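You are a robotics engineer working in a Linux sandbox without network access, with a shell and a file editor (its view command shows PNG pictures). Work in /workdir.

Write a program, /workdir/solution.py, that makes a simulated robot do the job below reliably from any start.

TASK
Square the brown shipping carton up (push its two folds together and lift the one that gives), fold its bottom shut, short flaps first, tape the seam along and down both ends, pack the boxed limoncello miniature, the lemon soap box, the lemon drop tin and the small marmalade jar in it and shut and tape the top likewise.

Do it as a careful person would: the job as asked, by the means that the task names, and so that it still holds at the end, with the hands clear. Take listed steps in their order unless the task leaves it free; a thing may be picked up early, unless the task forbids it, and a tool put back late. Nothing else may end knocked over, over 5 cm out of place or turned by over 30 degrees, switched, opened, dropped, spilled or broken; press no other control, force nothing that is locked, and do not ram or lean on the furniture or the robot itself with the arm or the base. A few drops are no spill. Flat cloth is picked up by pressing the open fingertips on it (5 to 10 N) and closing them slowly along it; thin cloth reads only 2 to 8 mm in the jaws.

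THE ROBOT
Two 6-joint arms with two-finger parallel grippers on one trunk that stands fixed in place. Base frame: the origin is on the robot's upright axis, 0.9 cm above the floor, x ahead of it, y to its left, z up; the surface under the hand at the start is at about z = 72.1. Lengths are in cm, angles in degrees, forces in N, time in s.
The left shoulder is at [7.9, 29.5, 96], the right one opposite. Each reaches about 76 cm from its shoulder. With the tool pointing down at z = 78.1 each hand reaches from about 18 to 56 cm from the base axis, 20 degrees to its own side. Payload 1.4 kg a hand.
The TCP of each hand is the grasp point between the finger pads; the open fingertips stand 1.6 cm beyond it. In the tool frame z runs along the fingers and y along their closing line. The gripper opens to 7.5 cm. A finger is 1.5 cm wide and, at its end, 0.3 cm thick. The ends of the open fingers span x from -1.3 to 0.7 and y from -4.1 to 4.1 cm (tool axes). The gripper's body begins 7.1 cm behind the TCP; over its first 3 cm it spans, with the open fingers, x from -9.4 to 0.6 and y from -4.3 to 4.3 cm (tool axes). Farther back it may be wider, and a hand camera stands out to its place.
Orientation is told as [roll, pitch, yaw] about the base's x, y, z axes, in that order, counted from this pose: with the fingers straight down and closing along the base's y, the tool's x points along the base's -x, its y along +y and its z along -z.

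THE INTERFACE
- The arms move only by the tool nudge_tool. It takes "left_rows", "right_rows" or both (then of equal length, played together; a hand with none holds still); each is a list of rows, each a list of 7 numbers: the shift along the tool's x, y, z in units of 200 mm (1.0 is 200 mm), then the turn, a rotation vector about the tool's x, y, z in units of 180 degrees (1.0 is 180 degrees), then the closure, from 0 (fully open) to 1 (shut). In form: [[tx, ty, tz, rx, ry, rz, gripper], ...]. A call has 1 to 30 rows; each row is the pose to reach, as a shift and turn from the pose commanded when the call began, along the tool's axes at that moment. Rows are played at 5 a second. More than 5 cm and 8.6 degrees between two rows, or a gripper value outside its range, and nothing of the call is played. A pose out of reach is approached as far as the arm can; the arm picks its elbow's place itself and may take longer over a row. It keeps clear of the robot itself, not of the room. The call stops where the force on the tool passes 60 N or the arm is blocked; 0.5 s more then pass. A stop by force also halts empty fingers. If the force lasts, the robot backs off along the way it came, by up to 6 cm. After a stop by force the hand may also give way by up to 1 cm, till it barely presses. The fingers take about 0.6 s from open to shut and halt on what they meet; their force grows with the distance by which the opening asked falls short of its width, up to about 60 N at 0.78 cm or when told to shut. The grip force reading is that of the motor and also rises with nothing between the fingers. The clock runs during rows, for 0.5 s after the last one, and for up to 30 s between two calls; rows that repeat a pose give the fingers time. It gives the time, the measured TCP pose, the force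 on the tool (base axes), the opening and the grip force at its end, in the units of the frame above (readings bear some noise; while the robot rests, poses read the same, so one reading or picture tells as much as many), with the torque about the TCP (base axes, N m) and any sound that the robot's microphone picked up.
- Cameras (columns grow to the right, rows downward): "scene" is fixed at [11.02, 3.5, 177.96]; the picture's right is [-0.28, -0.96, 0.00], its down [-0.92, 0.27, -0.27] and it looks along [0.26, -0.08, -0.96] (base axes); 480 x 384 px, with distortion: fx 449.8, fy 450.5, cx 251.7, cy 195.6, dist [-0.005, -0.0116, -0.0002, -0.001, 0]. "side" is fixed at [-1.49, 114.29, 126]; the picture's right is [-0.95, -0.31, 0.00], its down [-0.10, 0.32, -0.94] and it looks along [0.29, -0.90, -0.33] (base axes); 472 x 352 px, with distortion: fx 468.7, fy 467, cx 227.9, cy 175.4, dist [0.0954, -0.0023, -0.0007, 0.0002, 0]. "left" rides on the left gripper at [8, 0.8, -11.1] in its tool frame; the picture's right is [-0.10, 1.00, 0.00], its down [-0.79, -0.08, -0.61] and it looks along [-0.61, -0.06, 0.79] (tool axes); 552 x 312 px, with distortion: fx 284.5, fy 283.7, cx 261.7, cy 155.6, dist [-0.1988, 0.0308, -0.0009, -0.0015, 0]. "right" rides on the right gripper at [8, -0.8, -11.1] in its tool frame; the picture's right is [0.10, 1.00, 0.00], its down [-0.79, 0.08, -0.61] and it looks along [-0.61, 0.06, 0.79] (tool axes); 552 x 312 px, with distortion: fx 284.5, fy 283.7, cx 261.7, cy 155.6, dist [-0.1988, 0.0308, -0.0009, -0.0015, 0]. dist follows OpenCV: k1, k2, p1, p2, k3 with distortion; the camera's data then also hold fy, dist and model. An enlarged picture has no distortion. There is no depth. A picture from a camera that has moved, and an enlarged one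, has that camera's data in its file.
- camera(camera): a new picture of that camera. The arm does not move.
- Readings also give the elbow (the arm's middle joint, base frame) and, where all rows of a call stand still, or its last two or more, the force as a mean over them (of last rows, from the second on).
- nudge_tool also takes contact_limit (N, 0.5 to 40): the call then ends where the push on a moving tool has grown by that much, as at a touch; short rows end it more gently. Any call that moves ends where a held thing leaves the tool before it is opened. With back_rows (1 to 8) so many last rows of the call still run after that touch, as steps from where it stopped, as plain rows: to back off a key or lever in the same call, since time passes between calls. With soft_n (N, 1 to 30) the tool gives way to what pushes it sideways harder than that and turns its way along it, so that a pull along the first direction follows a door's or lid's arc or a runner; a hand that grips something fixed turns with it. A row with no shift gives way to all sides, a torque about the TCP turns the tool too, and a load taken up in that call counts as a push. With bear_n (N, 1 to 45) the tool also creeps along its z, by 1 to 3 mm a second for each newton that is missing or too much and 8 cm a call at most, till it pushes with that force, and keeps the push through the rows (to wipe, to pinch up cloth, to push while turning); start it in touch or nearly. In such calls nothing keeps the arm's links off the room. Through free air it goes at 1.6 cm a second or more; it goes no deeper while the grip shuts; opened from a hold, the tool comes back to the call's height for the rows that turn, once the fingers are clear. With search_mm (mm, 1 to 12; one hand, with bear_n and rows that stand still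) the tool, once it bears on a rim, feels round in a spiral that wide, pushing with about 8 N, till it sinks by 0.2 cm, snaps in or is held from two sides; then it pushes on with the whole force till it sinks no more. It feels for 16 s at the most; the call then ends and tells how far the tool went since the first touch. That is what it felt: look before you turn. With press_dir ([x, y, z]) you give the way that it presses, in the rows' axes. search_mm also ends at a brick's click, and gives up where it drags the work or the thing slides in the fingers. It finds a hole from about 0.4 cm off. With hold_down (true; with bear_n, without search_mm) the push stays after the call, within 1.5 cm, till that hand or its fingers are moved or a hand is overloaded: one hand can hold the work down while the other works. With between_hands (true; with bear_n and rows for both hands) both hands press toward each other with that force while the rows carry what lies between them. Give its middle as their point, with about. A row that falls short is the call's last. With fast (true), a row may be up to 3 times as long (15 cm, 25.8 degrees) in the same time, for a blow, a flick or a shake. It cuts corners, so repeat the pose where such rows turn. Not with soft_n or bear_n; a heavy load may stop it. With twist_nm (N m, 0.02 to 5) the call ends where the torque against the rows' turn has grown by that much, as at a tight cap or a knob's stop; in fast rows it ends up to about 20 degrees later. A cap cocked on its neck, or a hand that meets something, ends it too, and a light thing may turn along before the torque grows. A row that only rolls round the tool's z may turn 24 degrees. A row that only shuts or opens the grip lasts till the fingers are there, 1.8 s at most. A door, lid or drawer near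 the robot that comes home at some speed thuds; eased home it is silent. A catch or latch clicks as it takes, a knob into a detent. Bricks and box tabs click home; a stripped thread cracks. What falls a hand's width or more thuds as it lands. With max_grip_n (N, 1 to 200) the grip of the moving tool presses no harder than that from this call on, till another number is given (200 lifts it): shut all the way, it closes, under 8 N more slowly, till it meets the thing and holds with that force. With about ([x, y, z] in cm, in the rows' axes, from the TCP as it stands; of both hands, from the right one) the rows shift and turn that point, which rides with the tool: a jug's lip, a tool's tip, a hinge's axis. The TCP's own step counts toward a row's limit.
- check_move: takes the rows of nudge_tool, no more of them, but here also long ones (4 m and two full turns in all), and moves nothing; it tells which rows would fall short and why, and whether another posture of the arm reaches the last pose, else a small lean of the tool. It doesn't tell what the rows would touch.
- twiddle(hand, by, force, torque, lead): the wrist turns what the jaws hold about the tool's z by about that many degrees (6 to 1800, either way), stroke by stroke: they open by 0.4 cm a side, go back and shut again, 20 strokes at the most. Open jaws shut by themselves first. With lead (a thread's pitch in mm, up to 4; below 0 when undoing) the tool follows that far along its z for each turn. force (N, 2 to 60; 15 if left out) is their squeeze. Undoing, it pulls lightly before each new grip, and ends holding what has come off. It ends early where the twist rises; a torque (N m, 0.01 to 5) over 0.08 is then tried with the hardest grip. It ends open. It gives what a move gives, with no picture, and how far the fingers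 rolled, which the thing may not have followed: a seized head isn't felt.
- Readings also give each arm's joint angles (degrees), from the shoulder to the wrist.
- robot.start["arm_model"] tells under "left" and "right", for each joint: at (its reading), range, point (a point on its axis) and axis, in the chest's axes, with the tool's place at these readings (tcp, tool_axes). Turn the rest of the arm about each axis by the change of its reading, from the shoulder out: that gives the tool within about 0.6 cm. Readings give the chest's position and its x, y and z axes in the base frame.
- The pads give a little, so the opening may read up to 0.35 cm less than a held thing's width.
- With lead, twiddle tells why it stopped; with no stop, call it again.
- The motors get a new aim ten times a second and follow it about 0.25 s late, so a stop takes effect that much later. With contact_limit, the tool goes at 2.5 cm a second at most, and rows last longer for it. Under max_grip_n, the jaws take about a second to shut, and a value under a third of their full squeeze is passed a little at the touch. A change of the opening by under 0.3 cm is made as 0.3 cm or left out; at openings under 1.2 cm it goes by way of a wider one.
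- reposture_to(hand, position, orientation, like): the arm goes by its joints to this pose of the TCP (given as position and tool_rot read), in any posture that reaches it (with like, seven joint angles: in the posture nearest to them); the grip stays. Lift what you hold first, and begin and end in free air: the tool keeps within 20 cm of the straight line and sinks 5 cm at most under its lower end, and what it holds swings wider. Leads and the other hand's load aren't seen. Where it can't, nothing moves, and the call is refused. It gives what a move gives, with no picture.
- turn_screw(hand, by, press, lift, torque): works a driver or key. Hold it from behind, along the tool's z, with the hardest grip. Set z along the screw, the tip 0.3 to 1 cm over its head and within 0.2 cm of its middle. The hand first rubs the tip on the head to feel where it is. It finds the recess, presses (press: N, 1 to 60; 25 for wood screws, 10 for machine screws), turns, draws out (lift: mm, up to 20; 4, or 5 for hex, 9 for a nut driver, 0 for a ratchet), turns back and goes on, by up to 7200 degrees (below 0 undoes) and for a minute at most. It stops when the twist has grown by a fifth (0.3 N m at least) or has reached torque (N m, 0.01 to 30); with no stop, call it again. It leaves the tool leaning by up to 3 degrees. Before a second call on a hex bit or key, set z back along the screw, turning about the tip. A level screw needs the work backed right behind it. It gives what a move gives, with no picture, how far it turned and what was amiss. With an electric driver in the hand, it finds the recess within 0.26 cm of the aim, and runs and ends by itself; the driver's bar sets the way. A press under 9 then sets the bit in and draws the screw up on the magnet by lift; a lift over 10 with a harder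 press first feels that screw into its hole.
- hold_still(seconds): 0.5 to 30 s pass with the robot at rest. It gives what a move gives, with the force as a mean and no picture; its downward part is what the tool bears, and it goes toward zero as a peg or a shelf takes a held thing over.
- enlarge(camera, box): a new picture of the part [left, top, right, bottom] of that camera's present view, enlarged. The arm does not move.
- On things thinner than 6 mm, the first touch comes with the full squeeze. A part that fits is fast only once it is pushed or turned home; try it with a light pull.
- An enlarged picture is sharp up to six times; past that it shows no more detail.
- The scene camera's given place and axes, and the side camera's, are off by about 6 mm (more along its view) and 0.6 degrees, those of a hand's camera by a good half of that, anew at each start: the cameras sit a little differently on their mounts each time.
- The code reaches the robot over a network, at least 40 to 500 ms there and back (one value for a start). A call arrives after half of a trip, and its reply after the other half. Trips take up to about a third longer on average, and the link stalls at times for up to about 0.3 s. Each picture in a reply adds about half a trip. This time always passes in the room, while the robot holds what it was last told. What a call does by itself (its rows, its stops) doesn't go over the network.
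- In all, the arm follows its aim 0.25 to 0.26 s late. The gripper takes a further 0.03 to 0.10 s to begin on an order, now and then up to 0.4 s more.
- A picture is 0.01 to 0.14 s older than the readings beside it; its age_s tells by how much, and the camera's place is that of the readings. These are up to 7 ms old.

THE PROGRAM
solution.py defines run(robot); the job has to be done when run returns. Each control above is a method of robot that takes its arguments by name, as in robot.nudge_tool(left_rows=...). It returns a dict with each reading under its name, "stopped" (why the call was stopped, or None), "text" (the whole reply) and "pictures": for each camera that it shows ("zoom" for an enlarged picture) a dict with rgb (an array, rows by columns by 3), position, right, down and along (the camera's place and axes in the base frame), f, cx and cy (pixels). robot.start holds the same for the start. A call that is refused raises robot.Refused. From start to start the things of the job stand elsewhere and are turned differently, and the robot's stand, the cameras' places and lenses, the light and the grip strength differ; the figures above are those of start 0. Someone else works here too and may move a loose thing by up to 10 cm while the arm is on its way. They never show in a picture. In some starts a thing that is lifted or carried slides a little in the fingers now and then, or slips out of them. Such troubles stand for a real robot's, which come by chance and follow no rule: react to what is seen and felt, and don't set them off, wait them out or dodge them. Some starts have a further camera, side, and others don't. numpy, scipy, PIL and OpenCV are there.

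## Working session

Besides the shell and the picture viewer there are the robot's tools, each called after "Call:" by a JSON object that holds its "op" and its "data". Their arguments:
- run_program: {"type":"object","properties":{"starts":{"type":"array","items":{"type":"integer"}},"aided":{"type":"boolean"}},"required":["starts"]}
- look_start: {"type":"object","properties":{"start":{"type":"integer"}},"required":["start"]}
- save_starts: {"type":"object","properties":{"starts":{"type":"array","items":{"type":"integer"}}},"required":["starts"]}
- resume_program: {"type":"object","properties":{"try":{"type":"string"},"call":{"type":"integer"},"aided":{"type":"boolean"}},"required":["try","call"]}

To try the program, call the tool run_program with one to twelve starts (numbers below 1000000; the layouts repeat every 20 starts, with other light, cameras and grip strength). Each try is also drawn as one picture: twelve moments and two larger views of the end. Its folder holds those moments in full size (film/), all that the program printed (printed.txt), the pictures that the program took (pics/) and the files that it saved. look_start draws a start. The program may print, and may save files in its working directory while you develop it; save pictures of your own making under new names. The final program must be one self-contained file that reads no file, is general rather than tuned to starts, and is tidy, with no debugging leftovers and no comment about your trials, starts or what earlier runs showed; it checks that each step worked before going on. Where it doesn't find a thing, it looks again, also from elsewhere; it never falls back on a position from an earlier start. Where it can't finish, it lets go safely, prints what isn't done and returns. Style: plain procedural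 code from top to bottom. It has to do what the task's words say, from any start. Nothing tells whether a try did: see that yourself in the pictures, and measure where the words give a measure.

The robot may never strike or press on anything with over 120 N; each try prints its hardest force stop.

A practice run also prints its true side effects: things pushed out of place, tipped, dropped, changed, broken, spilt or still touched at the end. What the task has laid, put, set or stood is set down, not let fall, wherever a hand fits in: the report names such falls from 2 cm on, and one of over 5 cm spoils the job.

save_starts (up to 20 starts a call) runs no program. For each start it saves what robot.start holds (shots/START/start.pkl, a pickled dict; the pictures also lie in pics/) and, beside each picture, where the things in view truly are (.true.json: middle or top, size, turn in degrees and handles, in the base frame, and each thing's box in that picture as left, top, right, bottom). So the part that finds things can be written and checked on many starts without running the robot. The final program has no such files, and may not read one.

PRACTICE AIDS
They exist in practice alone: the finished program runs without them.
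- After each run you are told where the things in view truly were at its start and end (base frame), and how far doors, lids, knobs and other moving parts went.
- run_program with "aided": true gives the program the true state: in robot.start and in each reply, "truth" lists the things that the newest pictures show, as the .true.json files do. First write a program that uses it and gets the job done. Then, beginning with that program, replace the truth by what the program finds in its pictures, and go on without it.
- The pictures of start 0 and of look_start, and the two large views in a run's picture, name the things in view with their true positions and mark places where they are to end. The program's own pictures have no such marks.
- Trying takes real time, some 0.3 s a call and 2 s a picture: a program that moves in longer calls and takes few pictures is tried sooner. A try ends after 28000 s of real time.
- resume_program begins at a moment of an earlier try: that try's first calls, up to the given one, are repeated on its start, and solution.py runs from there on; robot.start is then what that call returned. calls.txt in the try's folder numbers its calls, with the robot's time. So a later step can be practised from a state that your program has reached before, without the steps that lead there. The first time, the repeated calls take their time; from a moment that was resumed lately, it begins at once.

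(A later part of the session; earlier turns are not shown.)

```bash
cd /workdir && wc -l src/*.py && cat src/base.py
```

```text
   392 src/base.py
    89 src/close.py
   226 src/dev.py
   113 src/find.py
   374 src/handle.py
    77 src/main.py
   169 src/pack.py
   160 src/plan.py
   191 src/see.py
    94 src/spot.py
   171 src/square.py
   157 src/survey.py
   198 src/tape.py
  2411 total
import itertools
import math

import cv2
import numpy as np
from scipy import ndimage, optimize
from scipy.spatial.transform import Rotation

HANDS = ('left', 'right')
SIDE = {'left': 1.0, 'right': -1.0}
FEET = {hand: np.array([6, 30 * SIDE[hand], 96]) for hand in HANDS}
UP = np.array([0.0, 0.0, 1.0])
FINGERS_DOWN = np.diag([-1.0, 1.0, -1.0])
FULL_GAP, BENCH_HEIGHT = 7.5, 72.6
S = {}


class Failed(Exception):
    """A step could not be done."""


class Slipped(Failed):
    """What a hand held has left it."""


# ---------------------------------------------------------------- poses

def vec(*a):
    return np.array(a, float)


def unit(v):
    v = np.asarray(v, float)
    return v / (np.linalg.norm(v) + 1e-12)


def rot(axis, degrees):
    return cv2.Rodrigues(unit(axis) * math.radians(degrees))[0]


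def rotvec(R):
    return np.degrees(Rotation.from_matrix(R).as_rotvec())


def from_rotvec(v):
    return cv2.Rodrigues(np.radians(np.asarray(v, float)))[0]


def pose(p=(0, 0, 0), R=np.eye(3)):
    """A 4 x 4 pose, or a stack of them."""
    T = np.zeros(np.broadcast_shapes(np.shape(p)[:-1], np.shape(R)[:-2]) + (4, 4))
    T[..., :3, :3], T[..., :3, 3], T[..., 3, 3] = R, p, 1
    return T


def inv(T):
    return pose(-T[:3, :3].T @ T[:3, 3], T[:3, :3].T)


def at(T, p):
    return np.asarray(p, float) @ T[:3, :3].T + T[:3, 3]


def shifted(T, d):
    return pose(T[:3, 3] + d, T[:3, :3])


def turned(T, point, axis, degrees):
    R = rot(axis, degrees)
    return pose(point + R @ (T[:3, 3] - point), R @ T[:3, :3])


def axes(z, x):
    """Rotation whose z is given and whose x is as near as possible to the given one."""
    z = unit(z)
    x = unit(np.asarray(x, float) - z * np.dot(x, z))
    return np.column_stack([x, np.cross(z, x), z])


def down(yaw=0.0):
    return rot(UP, yaw) @ FINGERS_DOWN


def heading(v):
    return math.degrees(math.atan2(v[1], v[0]))


def toward(degrees):
    return vec(math.cos(math.radians(degrees)), math.sin(math.radians(degrees)), 0)


def wrap(a, period=360.0):
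    return (a + period / 2) % period - period / 2


def between(A, B, t):
    return pose(A[:3, 3] * (1 - t) + B[:3, 3] * t, A[:3, :3] @ from_rotvec(t * rotvec(A[:3, :3].T @ B[:3, :3])))


def apart(A, B):
    return np.linalg.norm(A[:3, 3] - B[:3, 3]), np.linalg.norm(rotvec(A[:3, :3].T @ B[:3, :3]))


# ---------------------------------------------------------------- the arms

JOINT_RANGE = np.array([[-148, 173], [-88, 118], [24, 175], [-88, 88], [2, 178], [-118, 118]], float)
UPPER_ARM, FOREARM, ELBOW_OFFSET, WRIST_LINK = 26.4, 25.22, 13.76, 7.4
JOINT_STIFFNESS = vec(80, 80, 80, 10, 10, 10)
MOST_LAG, MOST_GIVE = vec(4, 4, 4, 12, 12, 8), 32
TIP = vec(0.5, 0, 1.6)
SAG = vec(0, 2.5, 0.3, 4.5, 3, 0)
WRIST_IN_TOOL = vec(-4.4, 0, -16.63)


def solve_arm(hand, T):
    """Joint angles, the least room to a joint's end (degrees) and points of the arm, for one tool pose or many."""
    side, foot = SIDE[hand], FEET[hand]
    x, y, z = T[..., :3, 0], T[..., :3, 1], T[..., :3, 2]
    wrist = T[..., :3, 3] + T[..., :3, :3] @ WRIST_IN_TOOL
    azimuth = np.arctan2(wrist[..., 1] - foot[1], wrist[..., 0] - foot[0])
    out = np.stack([np.cos(azimuth), np.sin(azimuth), 0 * azimuth], -1)
    across = np.stack([-out[..., 1], out[..., 0], out[..., 2]], -1)

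    def way(angle):
        return out * np.sin(angle)[..., None] + UP * np.cos(angle)[..., None]

    lean = np.arcsin(np.clip((z * across).sum(-1), -1, 1))
    pitch = np.arctan2((z * out).sum(-1), z[..., 2]) % (2 * math.pi)
    shoulder = foot + 2 * out
    bend = wrist - WRIST_LINK * way(pitch)
    r, h = ((bend - shoulder) * out).sum(-1), bend[..., 2] - foot[2]
    span = np.hypot(r, h)
    knee = np.arccos(np.clip((span ** 2 - UPPER_ARM ** 2 - FOREARM ** 2) / (2 * UPPER_ARM * FOREARM), -1, 1))
    lift = np.arctan2(r, h) - np.arctan2(FOREARM * np.sin(knee), UPPER_ARM + FOREARM * np.cos(knee))
    back = way(pitch + math.pi / 2)
    roll = np.arctan2((back * y).sum(-1), (back * x).sum(-1))
    knee = knee + math.radians(ELBOW_OFFSET)
    q = np.degrees(np.stack([-side * azimuth, lift, knee, pitch - lift - knee, math.pi / 2 + side * lean, side * roll], -1))
    ends = JOINT_RANGE + np.abs(S['offsets'][hand])[:, None] * (1, -1)
    room = np.minimum(np.minimum(q - ends[:, 0], ends[:, 1] - q).min(-1), 6 * (UPPER_ARM + FOREARM - span))
    elbow = shoulder + UPPER_ARM * way(lift)
    crook = elbow + 6 * way(lift + knee - math.pi / 2) + 3 * way(lift + knee)
    return q, room, np.stack([shoulder, elbow, crook, bend, bend - 5.5 * back, wrist - 6 * back, wrist], -2)


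ARM_CHAIN = np.array([(1 - t) * np.eye(7)[a] + t * np.eye(7)[b] for a, b, ts in (
    (0, 1, (0.4, 0.6, 0.8, 1)), (2, 3, (0, 0.2, 0.4, 0.6, 0.8, 1)), (4, 5, (0.3, 1)), (5, 6, (1,))) for t in ts])
ARM_RADII = vec(3.8, 3.8, 4, 4.8, 4.2, 3.6, 3.4, 3.4, 3.6, 4.2, 3, 3.7, 3.5)
PLATE = (pose((4, 0, 82.2)), vec(12, 42, 3.3))


FINGER = np.array([(0.45, 1.4, 0.2), (0.3, 0, 0.3), (-1, 0, 0.3), (-1.8, -0.9, 0.4), (0.1, -1.8, 0.55), (-2.6, -1.8, 0.55), (-0.1, -2.8, 0.7),
                   (-3.6, -2.8, 0.7), (-0.3, -3.8, 0.9), (-2.3, -3.8, 0.9), (-4.6, -3.8, 0.9), (-6.3, -5, 1), (-0.5, -6, 1.2), (-3, -6, 1.2),
                   (-5.6, -6, 1.2), (-8.2, -6.2, 1.2)])
PALM = 2 * len(FINGER)


def hand_balls(hand, opening):
    """Balls (tool frame, with radius) that cover the hand: the fingers from their tips on, then from PALM on the rest."""
    balls = [(x, s * (opening / 2 + 0.8 * r), z, r) for x, z, r in FINGER for s in (1, -1)]
    balls += [(x, y, -7.8, 1.2) for x in (-0.5, -4.4, -8.3) for y in (-3.4, 0, 3.4)]
    balls += [(-4.4, 0, -10.5, 3.1), (-4.4, 0, -13.5, 3.1), (-8, 0, -9.8, 1.6)]
    balls += [(x, 0.8 * SIDE[hand], -12.4, r) for x, r in ((1, 0.9), (3.5, 0.9), (6, 0.9), (9, 2.0))]
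    return np.array(balls)


def arm_balls(hand, T, opening, held=None):
    """Room to the joints' ends, and middles and radii of balls that cover hand, load and arm."""
    _, room, points = solve_arm(hand, T)
    local = hand_balls(hand, opening)
    if held is not None:
        local = np.vstack([local, held])
    middles = local[:, :3] @ np.swapaxes(T[..., :3, :3], -1, -2) + T[..., None, :3, 3]
    return room, np.concatenate([middles, ARM_CHAIN @ points], -2), np.r_[local[:, 3], ARM_RADII]


def ball_distances(a, b):
    return np.sqrt(np.abs((a ** 2).sum(-1)[..., None] + (b ** 2).sum(-1)[..., None, :] - 2 * a @ np.swapaxes(b, -1, -2).copy()))


def arms_apart(left, right):
    (_, ours, radii), (_, theirs, _) = arm_balls('left', left, S['gap']['left']), arm_balls('right', right, S['gap']['right'])
    return (ball_distances(ours, theirs) - radii - radii[:, None]).min((-2, -1))


def box_distance(points, box):
    """How far points are outside a box (pose, half sizes); inside it, below zero."""
    T = np.asarray(box[0], points.dtype)[..., None, :3, :]
    x, y, z = (points[..., k] - T[..., k, 3] for k in range(3))
    a, b, c = (np.abs(x * T[..., 0, k] + y * T[..., 1, k] + z * T[..., 2, k]) - float(box[1][k]) for k in range(3))
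    return np.sqrt(np.maximum(a, 0) ** 2 + np.maximum(b, 0) ** 2 + np.maximum(c, 0) ** 2) + np.minimum(np.maximum(np.maximum(a, b), c), 0)


def tool_pose(hand, q):
    """The tool pose at these joint angles, for one set or many."""
    side = SIDE[hand]
    q = np.radians(q)[..., None]
    out = np.cos(q[..., 0, :]) * vec(1, 0, 0) - side * np.sin(q[..., 0, :]) * vec(0, 1, 0)
    across = np.cross(UP, out)
    upper, fore, link = [out * np.sin(a) + UP * np.cos(a) for a in (
        q[..., 1, :], q[..., 1:3, :].sum(-2) - math.radians(ELBOW_OFFSET), q[..., 1:4, :].sum(-2))]
    wrist = FEET[hand] + 2 * out + UPPER_ARM * upper + FOREARM * fore + WRIST_LINK * link
    z = link * np.sin(q[..., 4, :]) - side * across * np.cos(q[..., 4, :])
    back = np.cross(across, link)
    x = back * np.cos(q[..., 5, :]) - side * np.cross(z, back) * np.sin(q[..., 5, :])
    R = np.stack([x, np.cross(z, x), z], -1)
    return pose(wrist - R @ WRIST_IN_TOOL, R)


def eased(hand, T):
    """The poses, with the fingers tilted away from the shoulder as far as it takes to reach them with room to spare."""
    out = (T[..., :3, 3] - FEET[hand]) * vec(1, 1, 0)
    axis = np.cross(out, UP) / np.linalg.norm(out, axis=-1, keepdims=True)
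    for _ in range(5):
        tilt = np.clip(0.5 * (9 - solve_arm(hand, T)[1]), 0, 6)[..., None] * axis
        T = pose(T[..., :3, 3], Rotation.from_rotvec(tilt.reshape(-1, 3), degrees=True).as_matrix().reshape(T[..., :3, :3].shape) @ T[..., :3, :3])
    return T


def jacobian(hand, q, point):
    """How far a point of the tool moves (m) for a radian of each joint."""
    T = tool_pose(hand, q[..., None, :] + np.eye(7, 6) * math.degrees(1e-3))
    places = T[..., :3, :3] @ point + T[..., :3, 3]
    return (places[..., :6, :] - places[..., 6:, :]) * 10


def corrected(hand, T, sense=1):
    """The true pose for one that the motors read; with sense -1, the reverse."""
    q = solve_arm(hand, T)[0]
    return tool_pose(hand, q + sense * (S['offsets'][hand] - SAG * jacobian(hand, q, vec(-3, 0, -10))[..., 2]))


def within_range(hand, q):
    return tool_pose(hand, np.clip(q, *(JOINT_RANGE + (np.abs(S['offsets'][hand]) + 2)[:, None] * (1, -1)).T))


def off_plate(hand, T):
    _, middles, radii = arm_balls(hand, T, S['gap'][hand])
    return (box_distance(middles, PLATE) - radii).min(-1) >= 1.8


def reachable(hand, T):
    return (solve_arm(hand, T)[1] >= 1) & off_plate(hand, T)


def within_reach(hand, path):
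    """The nearest poses that the arm can take."""
    T = np.array(path)
    for k in range(7):
        T[:, :3, 3] += np.outer(~off_plate(hand, T), (0.5 * (k > 2), 0, 0.5))
        T = within_range(hand, solve_arm(hand, T)[0])
    if np.abs(T - path).max() > 4 or not reachable(hand, T).all():
        print('   unreachable', *[(fm(T[:3, 3]), fm(solve_arm(hand, T)[0], 0), '%.0f' % solve_arm(hand, T)[1]) for T in path if not reachable(hand, T)][-1:])  #dev
        raise Failed('the %s hand cannot reach where it should go' % hand)
    return T


def utmost(hand, T, *pushes):
    """The aim under which the soft arm, held at T, exerts as much as it can of these (force, point of the tool) pairs; and that share."""
    q = solve_arm(hand, T)[0]
    give = np.degrees(sum(jacobian(hand, q, point) @ push for push, point in pushes) / JOINT_STIFFNESS)
    whole = np.linalg.norm([give[..., 1:4].sum(-1), np.abs(give[..., 0]) + np.abs(give[..., 4]), give[..., 5]], axis=0)
    share = MOST_GIVE / np.maximum(np.maximum(whole, 1.3 * np.abs(give).max(-1)), MOST_GIVE)
    while True:
        aim = within_range(hand, q + share[..., None] * give)
        too_much = (share > 0) & ~reachable(hand, aim)
        if not too_much.any():
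            return aim, share
        share = np.maximum(share - 0.1 * too_much, 0)


def pressing(hand, T, *pushes):
    return utmost(hand, T, *pushes)[0]


def note(reply):
    """Keeps the readings of a reply."""
    if 'left_position' in reply:
        S['reading'] = reply
    S['heard'] = S.get('heard', '') + str(reply.get('heard') or '')
    return reply


def read_pose(hand):
    r = S['reading']
    turn = Rotation.from_euler('xyz', r[hand + '_tool_rot'], degrees=True).as_matrix()
    return pose(r[hand + '_position'], turn @ FINGERS_DOWN)


def measured(hand):
    return corrected(hand, read_pose(hand))


def gap(hand):
    return S['reading'][hand + '_finger_gap']


def force(hand):
    return np.array(S['reading'][hand + '_force'], float)


def falls_short(reply):
    return 'short by' in reply['text']


def take_bearings(hand):
    """Makes the pose that a hand is in its commanded pose."""
    S['aim'][hand], S['sent'][hand] = measured(hand), read_pose(hand)
    try:
        note(S['robot'].reposture_to(hand=hand, position=S['reading'][hand + '_position'], orientation=S['reading'][hand + '_tool_rot']))
    except S['robot'].Refused as refusal:
        print('The', hand, 'arm stays as it is:', refusal)


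def play(paths, gaps=None, **options):
    """Plays tool poses (base frame, five a second)."""
    count = max(len(p) for p in paths.values())
    gaps = {hand: (gaps or {}).get(hand, S['gap'][hand]) for hand in paths}
    paths = {hand: within_reach(hand, path)[np.minimum(np.arange(count), len(path) - 1)] for hand, path in paths.items()}
    for first in range(0, count, 30):
        aims, rows = {hand: path[first:first + 30] for hand, path in paths.items()}, {}
        for hand, aim in aims.items():
            steps = inv(S['sent'][hand]) @ corrected(hand, aim, -1)
            closure = np.full(len(aim), np.clip(1 - gaps[hand] / FULL_GAP, 0, 1))
            rows[hand + '_rows'] = np.column_stack([steps[:, :3, 3] / 20, rotvec(steps[:, :3, :3]) / 180, closure]).tolist()
        if arms_apart(*(aims.get(hand, S['aim'][hand]) for hand in HANDS)).min() < 8 and falls_short(S['robot'].check_move(**rows)):
            raise Failed('the arms would meet')
        for hand, aim in aims.items():
            S['aim'][hand], S['sent'][hand], S['gap'][hand] = aim[-1], corrected(hand, aim[-1], -1), gaps[hand]
        reply = note(S['robot'].nudge_tool(**rows, **options))
        if reply['stopped'] or falls_short(reply):
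            for hand in paths:
                S['aim'][hand], S['sent'][hand] = measured(hand), read_pose(hand)
                if not reply['stopped']:
                    take_bearings(hand)
            if 'left the tool' not in reply['text']:
                raise Failed('a hand met something')
            if any(S['held'][hand] is not None for hand in paths):
                raise Slipped('a thing slipped out of the fingers')
            return move(4, 20, wait=2, **{hand: path[-1] for hand, path in paths.items()})


def move(speed=15.0, turn_speed=40.0, gaps=None, wait=0, options=None, **goals):
    """Takes one hand or both together along straight lines through the given poses."""
    goals = {hand: g if isinstance(g, list) else [g] for hand, g in goals.items()}
    paths = {hand: [] for hand in goals}
    last = {hand: S['aim'][hand] for hand in goals}
    for k in range(max(len(g) for g in goals.values())):
        ends = {hand: g[min(k, len(g) - 1)] for hand, g in goals.items()}
        lengths = [apart(last[hand], ends[hand]) for hand in goals]
        n = max(1, *(math.ceil(max(d * 5 / speed, a * 5 / turn_speed) - 1e-6) for d, a in lengths))
        for hand in goals:
            paths[hand] += [between(last[hand], ends[hand], (i + 1) / n) for i in range(n)]
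        last = ends
    for hand in goals:
        paths[hand] += [last[hand]] * wait
    play(paths, gaps, **(options or {}))


def follow(speed=6.0, **paths):
    """Goes through the poses one by one, each time aiming ahead by as much as the soft joints last fell short."""
    lag = {hand: np.zeros(6) for hand in paths}
    for step in zip(*paths.values()):
        move(speed, **{hand: within_range(hand, solve_arm(hand, T)[0] + lag[hand]) for hand, T in zip(paths, step)})
        for hand in paths:
            lag[hand] = np.clip(solve_arm(hand, S['aim'][hand])[0] - solve_arm(hand, measured(hand))[0], -MOST_LAG, MOST_LAG)


def grip(wait=3, options=None, **gaps):
    play({hand: [S['aim'][hand]] * wait for hand in gaps}, gaps, **(options or {}))


def release(hand, opening, way_out):
    """Lets the arm go slack, so that it won't jump, then opens the jaws and draws the hand away."""
    move(speed=6, **{hand: between(S['aim'][hand], measured(hand), 0.8)})
    grip(options={'max_grip_n': 200}, **{hand: min(opening, FULL_GAP)})
    S['held'][hand] = None
    move(speed=8, **{hand: list(way_out)})


def begin(robot):
    S.clear()
    S['robot'] = robot
    note(robot.start)
    S['offsets'] = {hand: np.zeros(6) for hand in HANDS}
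    S['mounts'] = {camera: np.eye(4) for camera in HANDS + ('scene',)}
    S['sent'] = {hand: read_pose(hand) for hand in HANDS}
    S['aim'] = {hand: measured(hand) for hand in HANDS}
    S['gap'] = {hand: FULL_GAP for hand in HANDS}
    S['held'] = {hand: None for hand in HANDS}
    S['things'], S['poses'], S['sizes'], S['folds'], S['table'] = {}, {}, {}, {}, BENCH_HEIGHT
```

```bash
cd /workdir && cat src/pack.py
```

```text
# ---------------------------------------------------------------- packing

BERTHS = {'limoncello': (-2.6, -4.0, 0), 'soap box': (-5.5, 1.3, 0), 'jar': (1.9, 1.3, 0), 'tin': (-5.0, 1.0, 3.0)}
PITCHES, TILTS = np.arange(-54, 37, 6), np.arange(-20, 21, 5)
GRIPS = {'limoncello': 7.5, 'soap box': 7.5, 'jar': 12, 'tin': 12}


def berth(name):
    """Where in the carton a thing is to lie; the end under the right flap stays free, so that this flap can be creased."""
    along, across, level = BERTHS[name]
    K = S['carton']
    return pose(at(K, (along, BOARD + level - HEIGHT / 2, across)), rot(UP, heading(K[:3, 0])))


def over_carton(point, margin):
    return (np.abs(at(inv(S['carton']), point)[::2]) < vec(LENGTH, WIDTH) / 2 + margin).all()


def raised(hand, T, rises):
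    """Tool poses so far straight above each of these."""
    above = pose(T[..., None, :3, 3] + np.outer(rises, UP), T[..., None, :3, :3])
    return np.where((np.array(rises) > 1)[:, None, None], eased(hand, above), above)


def holds(hand, name, places, pitches, tilts, rises, opening):
    """For each of these poses of a thing and each pitch of the fingers: the merit of the best hold on it, and its tool pose."""
    length, width, height = S['sizes'][name]
    grid = np.stack(np.meshgrid(pitches, tilts, range(0, 360, 15 if length == width else 180), indexing='ij'), -1).reshape(-1, 3)
    R = FINGERS_DOWN @ Rotation.from_euler('yxz', grid, degrees=True).as_matrix()
    tip = np.maximum(min(height - 2.8, 1.3), 0.6 + np.abs(R[:, 2, 1]) * opening / 2)
    overlap = height - tip - np.abs(R[:, 2, 1]) * width / 2
    liking = 3 * np.minimum(overlap - 1.8, 0) - np.abs(grid[:, 1]) / 20 - np.abs(grid[:, 0] - 15) / 200 + np.minimum(grid[:, 0] + 20, 0) / 12
    T = np.array(places)[:, None] @ pose(np.outer(tip, UP) - R @ TIP + (R @ vec(0.5, 0, 1.1)) * vec(1, 1, 0), R)
    merit = merits(hand, raised(hand, T.reshape(-1, 4, 4), rises), enough=1.5, opening=opening, boxes=boxes_but(name), touching=True, partner=False)
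    merit = (merit.reshape(T.shape[:2]) + liking).reshape(len(places), len(pitches), -1)
    return merit.max(2), np.take_along_axis(T.reshape(*merit.shape, 4, 4), merit.argmax(2)[..., None, None, None], 2)[:, :, 0]


def best_transfer(hand, name, places, bonus=0.0):
    """The best way for a hand to take a thing to one of these places: merit, the place, and the tool poses at both ends."""
    takes, starts = holds(hand, name, [S['poses'][name]], PITCHES, TILTS, (0, 3, 7), FULL_GAP)
    many = len(places) > 1
    able = np.argsort(-takes[0])[:4 if many else None]
    puts, ends = holds(hand, name, places, PITCHES[able], (-10, 0, 10) if many else TILTS, (0, 5, 10), S['sizes'][name][1] + 1)
    merit = np.minimum(takes[:, able], puts) + 0.2 * (takes[:, able] + puts) + np.reshape(bonus, (-1, 1))
    i, k = np.unravel_index(merit.argmax(), merit.shape)
    if S.get('verbose'): print('  ', name, hand, 'take %.1f put %.1f pitch %d' % (takes[0, able[k]], puts[i, k], PITCHES[able[k]]))  #dev
    return merit[i, k], places[i], starts[0, able[k]], ends[i, k]


def staging_places(name):
    """Free places for a thing, and how well the right hand could pack it from each."""
    length, width, _ = S['sizes'][name]
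    spots = grid_of(range(24, 60, 3), range(-24, 12, 3), range(0, 1 if length == width else 180, 20))
    spots = spots[(np.linalg.norm(spots[:, :2] - FEET['right'][:2], axis=1) < 53) & (np.linalg.norm(spots[:, :2] - FEET['left'][:2], axis=1) < 64)]
    places, rim = bench_pose(spots), outline(-S['sizes'][name] / 2, S['sizes'][name] / 2)
    room = room_for(places, rim, -1, name, 'board')
    heights = np.array([[underlay(p)[2] for p in at(G, CUBE[::2] * (S['sizes'][name] / 2 + 1))] for G in places])
    places[:, 2, 3] = heights[:, 0]
    free = (room > 1.5) & (np.ptp(heights, axis=1) < 0.1)
    pitches = PITCHES[np.argsort(-holds('right', name, [berth(name)], PITCHES, TILTS, (0, 5, 10), width + 1)[0][0])[:3]]
    ease = holds('right', name, places[free], pitches, [0], (0, 7), FULL_GAP)[0].max(1) + 0.1 * np.minimum(room[free], 4)
    best = np.argsort(-ease)[:150]
    return places[free][best], 2 * np.minimum(ease[best] - 1.6, 0)


def set_down(hand, name, place, T):
    way = raised(hand, T, (19, 14, 10, 7, 4.5, 2, 0.6, -0.1) if over_carton(place[:3, 3], 0) else (6, 2, 0.6, -0.1))
    if name == 'jar' and over_carton(place[:3, 3], 0):
        way[:-2, :3, 3] += S['carton'][:3, 0]
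    travel(hand, way[0])
    follow(**{hand: way})
    print('gap %.2f' % gap(hand), end=' '); dbg('at', hand, TIP, place)  #dev
    note_thing(name, place)
    release(hand, gap(hand) + 1.2, way[-3::-1])


def transfer(hand, name, place, start, end, wary):
    """Takes a thing up and sets it down elsewhere; tells whether it did."""
    (length, width, height), G = S['sizes'][name], S['poses'][name]
    travel(hand, eased(hand, shifted(start, 4 * UP) @ pose((0, 0, -4))), FULL_GAP)
    if not see_close(hand, name) and wary:
        return False
    start, G = S['poses'][name] @ inv(G) @ start, S['poses'][name]
    follow(**{hand: raised(hand, start, (6, 3.5, 0, 0))})
    grip(wait=7, options={'max_grip_n': GRIPS[name]}, **{hand: 0})
    print('   grip %.2f' % gap(hand), end=' '); dbg('at', hand, TIP, S['poses'][name], ' ')  #dev
    if not 0.8 < gap(hand) / width < 1.2:
        release(hand, FULL_GAP, raised(hand, start, (3, 7)))
        return False
    del S['things'][name]
    S['taken'] = hand, name, G, start
    S['held'][hand] = np.array([(*at(inv(start) @ G, (x * (length - width) / 2, 0, height / 2)), 0.6 * width) for x in (-1, 0, 1)])
    move(speed=8, **{hand: list(raised(hand, start, (3, 7)))})
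    set_down(hand, name, place, end)
    return True


def draw_near(name):
    """A fingertip presses on a thing that lies too far off to be taken, and draws it nearer."""
    G, size = S['poses'][name], S['sizes'][name]
    shifts = grid_of(range(-14, -1), range(-8, 9, 2), 0)
    ways = pose(G[:3, 3] + shifts[:, None] * np.linspace(0.3, 1, 4)[:, None], G[:3, :3])
    room = room_for(ways, outline(-size / 2, size / 2), -1, name, 'board').min(1)
    ease = np.max([holds(hand, name, ways[:, -1], PITCHES[::2], TILTS, (0, 7), FULL_GAP)[0].max(1) for hand in HANDS], 0)
    goal = ways[np.argmax(ease + 5 * np.minimum(room - 0.5, 0) - np.linalg.norm(shifts, axis=1) / 20), -1]
    paths = placed([at(T, size * UP) for T in (G, goal)], gripping(slanted(range(0, 360, 15), range(10, 66, 5), range(0, 360, 15)), -UP))
    hand, k = best_hand(paths, -paths[:, 0, 2, 2], opening=0.1, touching=True, boxes=boxes_but(name))
    (start, end), pull = paths[k], 2 * unit(goal[:3, 3] - G[:3, 3])
    print('   draw', name, hand, fm(goal[:2, 3] - G[:2, 3]))  #dev
    travel(hand, eased(hand, shifted(start, 3 * UP)), 0.1)
    move(speed=3, wait=2, **{hand: [start, pressing(hand, start, (-5 * UP, TIP)), pressing(hand, end, (pull - 5 * UP, TIP))]})
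    move(speed=6, **{hand: [end, eased(hand, shifted(end, 4 * UP))]})
    note_thing(name, goal)


def find_fallen(name):
    """Finds a thing that has slipped out of a hand; tells whether it lies in the carton."""
    hand = next(h for h in HANDS if S['held'][h] is not None)
    below, S['held'][hand] = at(measured(hand), TIP), None
    grip(options={'max_grip_n': 200}, **{hand: 4})
    move(speed=8, **{hand: list(raised(hand, S['aim'][hand], (3, 6)))})
    if over_carton(below, -2):
        return True
    note_thing(name, pose(underlay(below)))
    try:
        see_thing(name, 28)
    except Failed:
        if not over_carton(below, 5):
            raise
        return True
    return False


def pack_thing(name):
    """The right hand packs a thing; if it can't take it well where it lies, the thing is first laid elsewhere."""
    for attempt in range(8):
        see_carton()
        see_thing(name)
        hand, (merit, *plan) = 'right', best_transfer('right', name, [berth(name)])
        direct = merit > 0.2 - 0.3 * attempt
        if not direct:
            places, ease = staging_places(name)
            hand, (merit, *plan) = max(((h, best_transfer(h, name, places, ease)) for h in HANDS), key=lambda way: way[1][0])
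        try:
            if merit < -0.8 - 0.3 * attempt:
                draw_near(name)
            elif transfer(hand, name, *plan, attempt < 3) and direct:
                look('right'); true_good(name, True)  #dev
                return
        except Slipped:
            if find_fallen(name):
                return
    raise Failed('the %s cannot be packed' % name)


def pack_goods():
    stand_carton('top')
    flaps = [(wall, 'top') for wall in SHORT]
    for _ in range(2):
        if max(S['folds'].get(flap, 0) for flap in flaps) > -12:
            push_flaps(SHORT, 'top', -55)
            see_carton(flaps=flaps)
    shift_carton('top', free_place(vec(43, -28, -80), (4, 4, 8)))
    for name in BERTHS:
        if name in S['poses']:
            pack_thing(name)
            S['poses'].pop(name)
            S['things'].pop(name, None)
```

```bash
cd /workdir && cat src/tape.py src/close.py src/main.py
```

```text
# ---------------------------------------------------------------- the tape gun

ROLLER, ROLLER_RADIUS, GUN_WEIGHT, GUN_MIDDLE = vec(10.6, -6.15, 2.9), 1.2, 4.7, vec(-1, -0.5, 2.5)
GUN_BALLS = np.array([(*(2.8 * toward(a))[:2], 2.9, 3.1) for a in range(0, 360, 45)] + [(x, -2.75, 2.9, 1.8) for x in (-11, -14, -17.3)]
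                     + [(6.5, -3.5, 2.9, 2.2)])
GUN_HANDLE, HOLD, END_WALL, LEG = 2.2, 28, (LENGTH + BOARD) / 2 + ROLLER_RADIUS, 5.8
GUN_GRIP = placed((-7.2, -2.75, 0.9), rot((0, 1, 0), -20) @ down(180))


def gun_at(point, way, pitch):
    """The gun's pose with its roller at a point, heading this way, its handle tilted forward from upright."""
    R = axes(np.cross(UP, way), -UP * math.cos(math.radians(pitch)) - way * math.sin(math.radians(pitch)))
    return placed(point, R, ROLLER)


def swing_gun(goal, wary):
    """Takes the gun by its handle from behind and slides it over the bench."""
    G = S['poses']['gun']
    grips = [placed((x, -2.75, 1.2 + abs(tilt) / 30), rot((0, 1, 0), -lean) @ rot((1, 0, 0), tilt) @ down()) for x in (-9, -12) for lean in range(0, 51, 10)
             for tilt in range(-28, 29, 7)]
    way = [shifted(G, 7 * UP)] + [between(G, goal, t) for t in np.linspace(0, 1, 5)] + [shifted(goal, 7 * UP)]
    paths = np.array(way) @ np.array(grips)[:, None]
    paths[:, (0, -1)] = eased('right', paths[:, (0, -1)])
    path = list(paths[choose('right', paths, -4 * np.abs(paths[:, 1, 2, 1]), 2, opening=6, boxes=boxes_but('gun'), touching=True)[0]])
    travel('right', path[0], 6)
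    if wary and not see_close('right', 'gun'):
        return
    move(right=path[1], speed=6, wait=1)
    grip(right=0, wait=7, options={'max_grip_n': 14})
    rise = (measured('right')[2, 3] - path[1][2, 3]) * UP
    if abs(gap('right') - GUN_HANDLE) < 0.6 and rise[2] < 2:
        follow(right=[shifted(T, rise + UP) for T in path[1:-1] + path[-2:-1]] + [shifted(path[-2], rise)])
        note_thing('gun', goal)
    release('right', 6, [eased('right', shifted(measured('right'), 6 * UP))])


def bearing(G, push=(0, 0, 0)):
    """The right hand's aim that holds the gun in this pose and pushes so with its roller."""
    return pressing('right', G @ GUN_GRIP, (GUN_WEIGHT * UP, at(inv(GUN_GRIP), GUN_MIDDLE)), (push, at(inv(GUN_GRIP), ROLLER)))


def gun_move():
    """The least shift and turn of the gun after which the right hand can take its handle with the camera to the front."""
    G = S['poses']['gun']
    moves = grid_of(range(-24, 5, 2), range(-12, 13, 2), range(-70, 81, 10))
    places = bench_pose((*G[:2, 3], heading(G[:3, 0])) + moves)
    room = room_for(places, GUN_BALLS[:, :3], 1 - np.minimum(GUN_BALLS[:, 0], 0), 'gun')
    bonus = np.minimum(room - 5, 0) - np.linalg.norm(moves * (1, 1, 0.08), axis=1) / 20 - 0.4 * moves.any(1)
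    paths = np.stack([places @ pose(rise * UP) @ GUN_GRIP for rise in (0, 8)], 1)
    k = choose('right', paths, bonus, 2.2, opening=7, boxes=boxes_but('gun'), touching=True, partner=False)[0]
    if S.get('verbose') and moves[k].any(): print('   gun move', moves[k], 'room %.1f' % room[k])  #dev
    return moves[k].any(), places[k]


def take_gun():
    for attempt in range(6):
        see_thing('gun')
        needed, G = gun_move()
        if needed:
            swing_gun(G, attempt < 2)
            continue
        travel('right', shifted(G, 7 * UP) @ GUN_GRIP, 7)
        if attempt > 2 or see_close('right', 'gun'):
            move(right=G @ GUN_GRIP, speed=6, wait=2)
            grip(right=0, wait=5)
            print('   gun grip', gap('right'))  #dev
            if abs(gap('right') - GUN_HANDLE) < 0.6:
                del S['things']['gun']
                S['held']['right'] = np.column_stack([at(inv(GUN_GRIP), GUN_BALLS[:, :3]), GUN_BALLS[:, 3]])
                return move(right=[bearing(shifted(G, z * UP)) for z in (1, 7)], speed=8, wait=2)
            release('right', 7, [shifted(G, 7 * UP) @ GUN_GRIP])
    raise Failed('the tape gun cannot be taken')


def put_gun_back():
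    for attempt in range(4):
        see_thing('gun')
        distance, angle = apart(S['poses']['gun'], S['gun home'])
        if distance < 2.5 and angle < 15:
            return
        swing_gun(S['gun home'], attempt < 1)
    raise Failed('the tape gun is not back in its place')


def lay_gun():
    """Lays the gun back where it was taken."""
    G = S['poses']['gun']
    travel('right', bearing(shifted(G, 7 * UP)))
    move(right=[bearing(shifted(G, 0.5 * UP)), G @ GUN_GRIP], speed=3, wait=2)
    release('right', 7, [shifted(G, 7 * UP) @ GUN_GRIP])
    note_thing('gun', G)


def gun_over(end, ahead, rise):
    """The gun's pose with its roller so far along the seam from the middle, and so far above it."""
    return gun_at(seam_point(end, -ahead, rise), -S['carton'][:3, 0], np.interp(ahead, (-12, -7, 10.5, 12), (13, 18, 44, 54)))


def roller_now():
    return at(measured('right') @ inv(GUN_GRIP), ROLLER)


def rips_heard():
    """The tape rips every two centimetres or so as it comes off the roll, and snaps when it is cut."""
    return S['heard'].split('snap')[0].count('rip')


def roll(end, first, last, normal):
    """Presses the roller on a face of the carton and rolls it to a place or over the face's edge; counts the rips of the tape."""
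    before, miss, depths = rips_heard(), np.zeros(3), []
    for place in np.linspace(first, last, 2 + int(math.dist(first, last) / 1.4)):
        G, near_edge = gun_over(end, *place), place[0] == -END_WALL and place[1] > -1.5
        move(right=bearing(shifted(G, miss), -(5 if near_edge else 8) * normal), speed=4, wait=1)
        short = at(G, ROLLER) - roller_now()
        depths.append(short @ normal)
        miss = np.clip(miss + 0.6 * (short - normal * depths[-1]), -2.5, 2.5)
        if near_edge and depths[-1] > np.median(depths) + 0.6:
            break
    return rips_heard() - before


def best_hold(end, holds, bonus, stations, opening):
    """Of these poses, the one in which the left hand presses best while the gun passes these stations."""
    mates = np.array([gun_over(end, *station) @ GUN_GRIP for station in stations])
    shut = (S['carton'], S['angle'], {**S['folds'], **{(wall, end): 90 for wall in WALLS}})
    merit = merits('left', holds[:, None].repeat(len(mates), 1), bonus, opening=opening, touching=True, partner=mates, **surroundings([shut]))
    best = np.argsort(-merit)[:400]
    aims, share = utmost('left', holds[best], (-HOLD * UP, TIP))
    k = np.argmax(merit[best] + 3 * share + 3 * np.minimum(arms_apart(aims[:, None], mates).min(1) - 6.5, 0))
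    if S.get('verbose'): print('   hold %.1f share %.2f aim %.1f real %.1f' % (merit[best[k]] - bonus[best[k]], share[k], arms_apart(aims[k], mates).min(), 3 + clearance('left', holds[[best[k]] * len(mates)], opening, [], partner=mates)[1].min()), fm(solve_arm('left', holds[best[k]])[0], 0))  #dev
    return holds[best[k]], shut


def hold_shut(end):
    """The open fingers of the left hand, one on either side of the seam, press both long flaps down."""
    K = S['carton']
    turns = np.array([rot(UP, spin) @ rot(K[:3, 2], lean) @ axes(-UP, side * K[:3, 0]) for side in (1, -1) for lean in range(-50, 51, 5)
                      for spin in (0, -12, 12)])
    holds = placed([seam_point(end, along, 0.2) for along in (-3, -4.5)], turns).reshape(-1, 4, 4)
    bonus = -2 * holds[:, 2, 2] - np.abs(holds[:, :3, 1] @ K[:3, 0]) + np.tile((0.3, 0), len(turns))
    T, shut = best_hold(end, holds, bonus, [(-END_WALL, 1.2), (-7, 1.2)], FULL_GAP)
    travel('left', eased('left', shifted(T, 9 * UP)), FULL_GAP)
    move(speed=4, left=eased('left', shifted(T, 4 * UP)))
    for push in (7, 14, 21, HOLD):
        height = np.clip(at(measured('left'), TIP)[2] - at(T, TIP)[2] - 2, 0, 2)
        move(speed=5, wait=1, left=pressing('left', shifted(T, height * UP), (-push * UP, TIP)))
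    note_carton(*shut)
    return T


def hold_aside(end):
    """The closed fingers of the left hand press the carton down beside the way of the gun."""
    spots = [seam_point(end, along) + 6 * np.cross(UP, S['carton'][:3, 0]) for along in (-5, -2, 1, 4)]
    holds = placed(spots, slanted(range(-170, -49, 8), range(20, 69, 8), range(0, 360, 15))).reshape(-1, 4, 4)
    T = best_hold(end, holds, -2 * holds[:, 2, 2], ((-7, 1.2), (-3, 1.2), (2, 1.2), (7, 1.2), (12, 1.2), (12.5, -5)), 0.1)[0]
    travel('left', eased('left', shifted(T, 3 * UP)), 0.1)
    move(left=[T] + [pressing('left', T, (-push * UP, TIP)) for push in (8, HOLD)], speed=5, wait=2)
    return T


def cutting(end, tilt):
    """The gun's pose at the end of its run, tilted on to its blade."""
    G = gun_over(end, END_WALL, -LEG)
    return turned(G, at(G, ROLLER), np.cross(UP, S['carton'][:3, 0]), tilt)


def tape_seam(end):
    """Runs the gun up one end wall, along the seam and down the other wall, and cuts the tape; tells whether all of it took."""
    hold, way, top = hold_shut(end), -S['carton'][:3, 0], ROLLER_RADIUS
    travel('right', bearing(gun_over(end, -END_WALL - 3, -4)))
    S['heard'] = ''
    move(right=bearing(gun_over(end, -END_WALL, -LEG)), speed=4)
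    first_leg = roll(end, (-END_WALL, -LEG), (-END_WALL, top), -way)
    roll(end, (np.clip((roller_now() - S['carton'][:3, 3]) @ way + 0.6, -10.2, -7.2), top), (-7, top), UP)
    move(left=[hold, shifted(hold, 4 * way + 6 * UP)], speed=8)
    hold = hold_aside(end)
    seam = roll(end, (-6, top), (10.4, top), UP)
    below_edge = min(roller_now()[2] - seam_point(end, 0, top)[2], 0) - 2
    corner = (10.6, top), (END_WALL, top), (END_WALL + 0.7, 0), (END_WALL + 0.4, below_edge)
    move(right=[bearing(gun_over(end, *place)) for place in corner], speed=4)
    last_leg = roll(end, (END_WALL, below_edge), (END_WALL, -LEG), way)
    for tilt in (26, 32, 38):
        move(right=[bearing(cutting(end, a), -4 * way) for a in (0, tilt)], speed=4, turn_speed=15, wait=2)
        if 'snap' in S['heard']:
            break
    move(right=[bearing(shifted(cutting(end, tilt), back * way)) for back in (0, 4)], speed=4)
    move(left=[hold, eased('left', shifted(hold, 5 * UP))], speed=8)
    print('   tape', first_leg, seam, last_leg, 'snap' in S['heard'], tilt)  #dev
    return min(first_leg, last_leg) >= 2 and seam >= 6 and 'snap' in S['heard']


def tape_shows(end):
    """Whether the seam is of a warmer colour than the flaps beside it, all along."""
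    view = look('scene', S['carton'][:3, 3])
    spots = at(S['carton'], grid_of(np.linspace(-9, 9, 9), ENDS[end] * HEIGHT / 2, (-6, -5, 5, 6, -0.5, 0, 0.5)))
    warmth = sample(view['warmth'], project(view, spots)[0]).reshape(9, -1)
    print('   seam', fm(np.median(warmth[:, 4:], 1) - np.median(warmth[:, :4], 1), 1))  #dev
    return (np.median(warmth[:, 4:], 1) - np.median(warmth[:, :4], 1) > 0.08).all()
# ---------------------------------------------------------------- shutting an end

def taping_place(end):
    """A place for the carton where the gun has a clear run over it, passing just in front of the left arm that holds it."""
    places = grid_of(range(32, 56), range(-36, -3), (4, 7))
    away = places[:, :2] - FEET['left'][:2]
    places[:, 2] += np.degrees(np.arctan2(away[:, 1], away[:, 0]))
    merit = roominess(places, np.vstack([STANDING_OUTLINE, (25, 0, 17), (-34 * (end == 'bottom'), 0, 12)]), [0] * len(STANDING_OUTLINE) + [50, 50])
    merit -= np.maximum(np.linalg.norm(away, axis=1) - 60, 0) / 3 + np.linalg.norm((places - (45, -15, -46)) / (12, 12, 20), axis=1)
    stations = [gun_over(end, *place) for place in ((-3 - END_WALL, -4), (-END_WALL, 1), (END_WALL, 1), (END_WALL, -LEG))] + [cutting(end, 26)]
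    paths = standing(end, places)[:, None] @ inv(S['carton']) @ stations @ GUN_GRIP
    return places[choose('right', paths, merit, 4, opening=GUN_HANDLE, boxes=boxes_but('carton', 'gun'), partner=False)[0]]


def free_place(liked, leeway):
    """The place for the carton that is nearest to the liked one and leaves it room."""
    places = liked + grid_of(range(-12, 13), range(-20, 21), range(-12, 13, 4))
    return places[np.argmax(roominess(places) - np.linalg.norm((places - liked) / leeway, axis=1))]


def least_fold(flaps):
    return min(S['folds'].get(flap, 0) for flap in flaps)


def fold_short_flaps(end, angle):
    """Bends the two flaps a little, each by itself, and then pushes both in so far; if they jam, one after the other."""
    flaps, jammed = [(wall, end) for wall in SHORT], False
    for _ in range(8):
        flap, (propped, _) = sorted(flaps, key=lambda f: least_fold([f]))
        if least_fold([flap]) > resting_angle(angle) - 13:
            return
        if least_fold([flap]) < 13:
            bend(flap, 60)
        else:
            jammed |= not push_flaps(SHORT, end, angle, propped if jammed else None)
        see_carton(flaps=[f for f in flaps if not 35 < least_fold([f]) < 50])
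    raise Failed('the short %s flaps do not stay folded' % end)


def fold_long_flaps(end):
    for _ in range(6):
        wall, propped = sorted(LONG, key=lambda w: least_fold([(w, end)]))
        if least_fold([(wall, end)]) > 38:
            return
        push_flaps(LONG, end, 88, propped)
        see_carton(flaps=[(wall, end), (propped, end)])
    raise Failed('the long %s flaps do not stay folded' % end)


def shut_bottom():
    stand_carton('bottom')
    if least_fold([(wall, 'bottom') for wall in LONG]) < 13:
        shift_carton('bottom', taping_place('bottom'))
        fold_short_flaps('bottom', 118)
        for wall in SHORT:
            crease((wall, 'bottom'), 158)
            see_carton()
        shift_carton('bottom', taping_place('bottom'))
    fold_long_flaps('bottom')


def shut_top():
    """The goods leave room to crease only one short flap; the other is held down while the first long flap goes over it."""
    for _ in range(3):
        if least_fold([('front', 'top')]) < 13:
            shift_carton('top', free_place(vec(42, -18, -83), (4, 6, 8)))
            fold_short_flaps('top', 108)
            crease(('right', 'top'), 158)
            see_carton()
            bend_over(('front', 'top'), 52, ('left', 'top'))
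            see_carton(flaps=[('front', 'top')])
    if least_fold([('back', 'top')]) < 13:
        shift_carton('top', taping_place('top'))
    fold_long_flaps('top')


def tape_end(end):
    for _ in range(3):
        take_gun()
        heard = tape_seam(end)
        park('left')
        lay_gun()
        see_carton()
        if not tape_shows(end):
            see_carton(flaps=[(wall, end) for wall in LONG])
        elif heard:
            look_at_legs(end)  #dev
            return
    raise Failed('the tape does not hold the %s shut' % end)
# ---------------------------------------------------------------- the job

def get_ready():
    """Finds all things, and calibrates arms and cameras on the flat carton."""
    see_flat_carton(on_bench((40, -20)), 40, 1)
    survey()
    place_flat_carton(4)
    calibrate()
    survey()
    S['gun home'] = S['poses']['gun']


def let_go(hands=HANDS):
    """Lays back what the hands hold and takes them clear of everything."""
    for hand in hands:
        T = measured(hand)
        away = eased(hand, shifted(T, (0, SIDE[hand], 3)) @ pose((0, 0, -4))) if clearance(hand, T)[1] < 4 else T
        if S['held'][hand] is None:
            release(hand, gap(hand) + 2, [away])
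        else:
            move(speed=6, **{hand: [T, away]})
    park(*(hand for hand in HANDS if S['held'][hand] is None))
    try:
        if S['held']['right'] is not None and 'gun' not in S['things']:
            lay_gun()
        elif any(load is not None for load in S['held'].values()):
            set_down(*S['taken'])
    except Slipped:
        S['held'] = dict.fromkeys(HANDS)
    park(*HANDS)


def take_stock():
    """Sees how the carton stands after a step was broken off."""
    K = S['carton']
    flaps = [(wall, end) for wall in WALLS for end in ENDS if ENDS[end] * K[2, 1] > 0.9 and S['folds'].get((wall, end), 0) < 75]
    see_carton(spread=2.5, angle_spread=3 if S['folds'] else 30, flaps=flaps)


STEPS = (('find the things', get_ready), ('square the carton', square_up), ('fold the bottom shut', shut_bottom),
         ('tape the bottom', tape_end, 'bottom'), ('pack the goods', pack_goods), ('fold the top shut', shut_top),
         ('tape the top', tape_end, 'top'), ('put the tape gun back', put_gun_back))


def managed(step, *details):
    """Does a step and tells whether it worked."""
    try:
        step(*details)
    except (Failed, S['robot'].Refused) as trouble:
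        print('Trouble:', trouble)
        print(whence(trouble)); look()  #dev
        return False
    return True


def accomplished(step, *details):
    """Tries a step up to three times, letting go and looking at the carton after each failure."""
    for _ in range(3):
        if managed(step, *details):
            return True
        free = any(managed(let_go, hands) for hands in (HANDS, HANDS[::-1], HANDS))
        if not (free and (step is get_ready or managed(take_stock))):
            break
    return False


def run(robot):
    begin(robot)
    dev_begin(robot, STATE)  #dev
    for k, (_, *step) in enumerate(STEPS):
        if k < S.get('step', 0): continue  #dev
        if not accomplished(*step):
            print('Not done:', ', '.join(name for name, *_ in STEPS[k:]))
            return
        S['step'] = k + 1; checkpoint(str(k + 1))  #dev
    managed(let_go)
    print('The carton is packed, and taped at both ends.')
```

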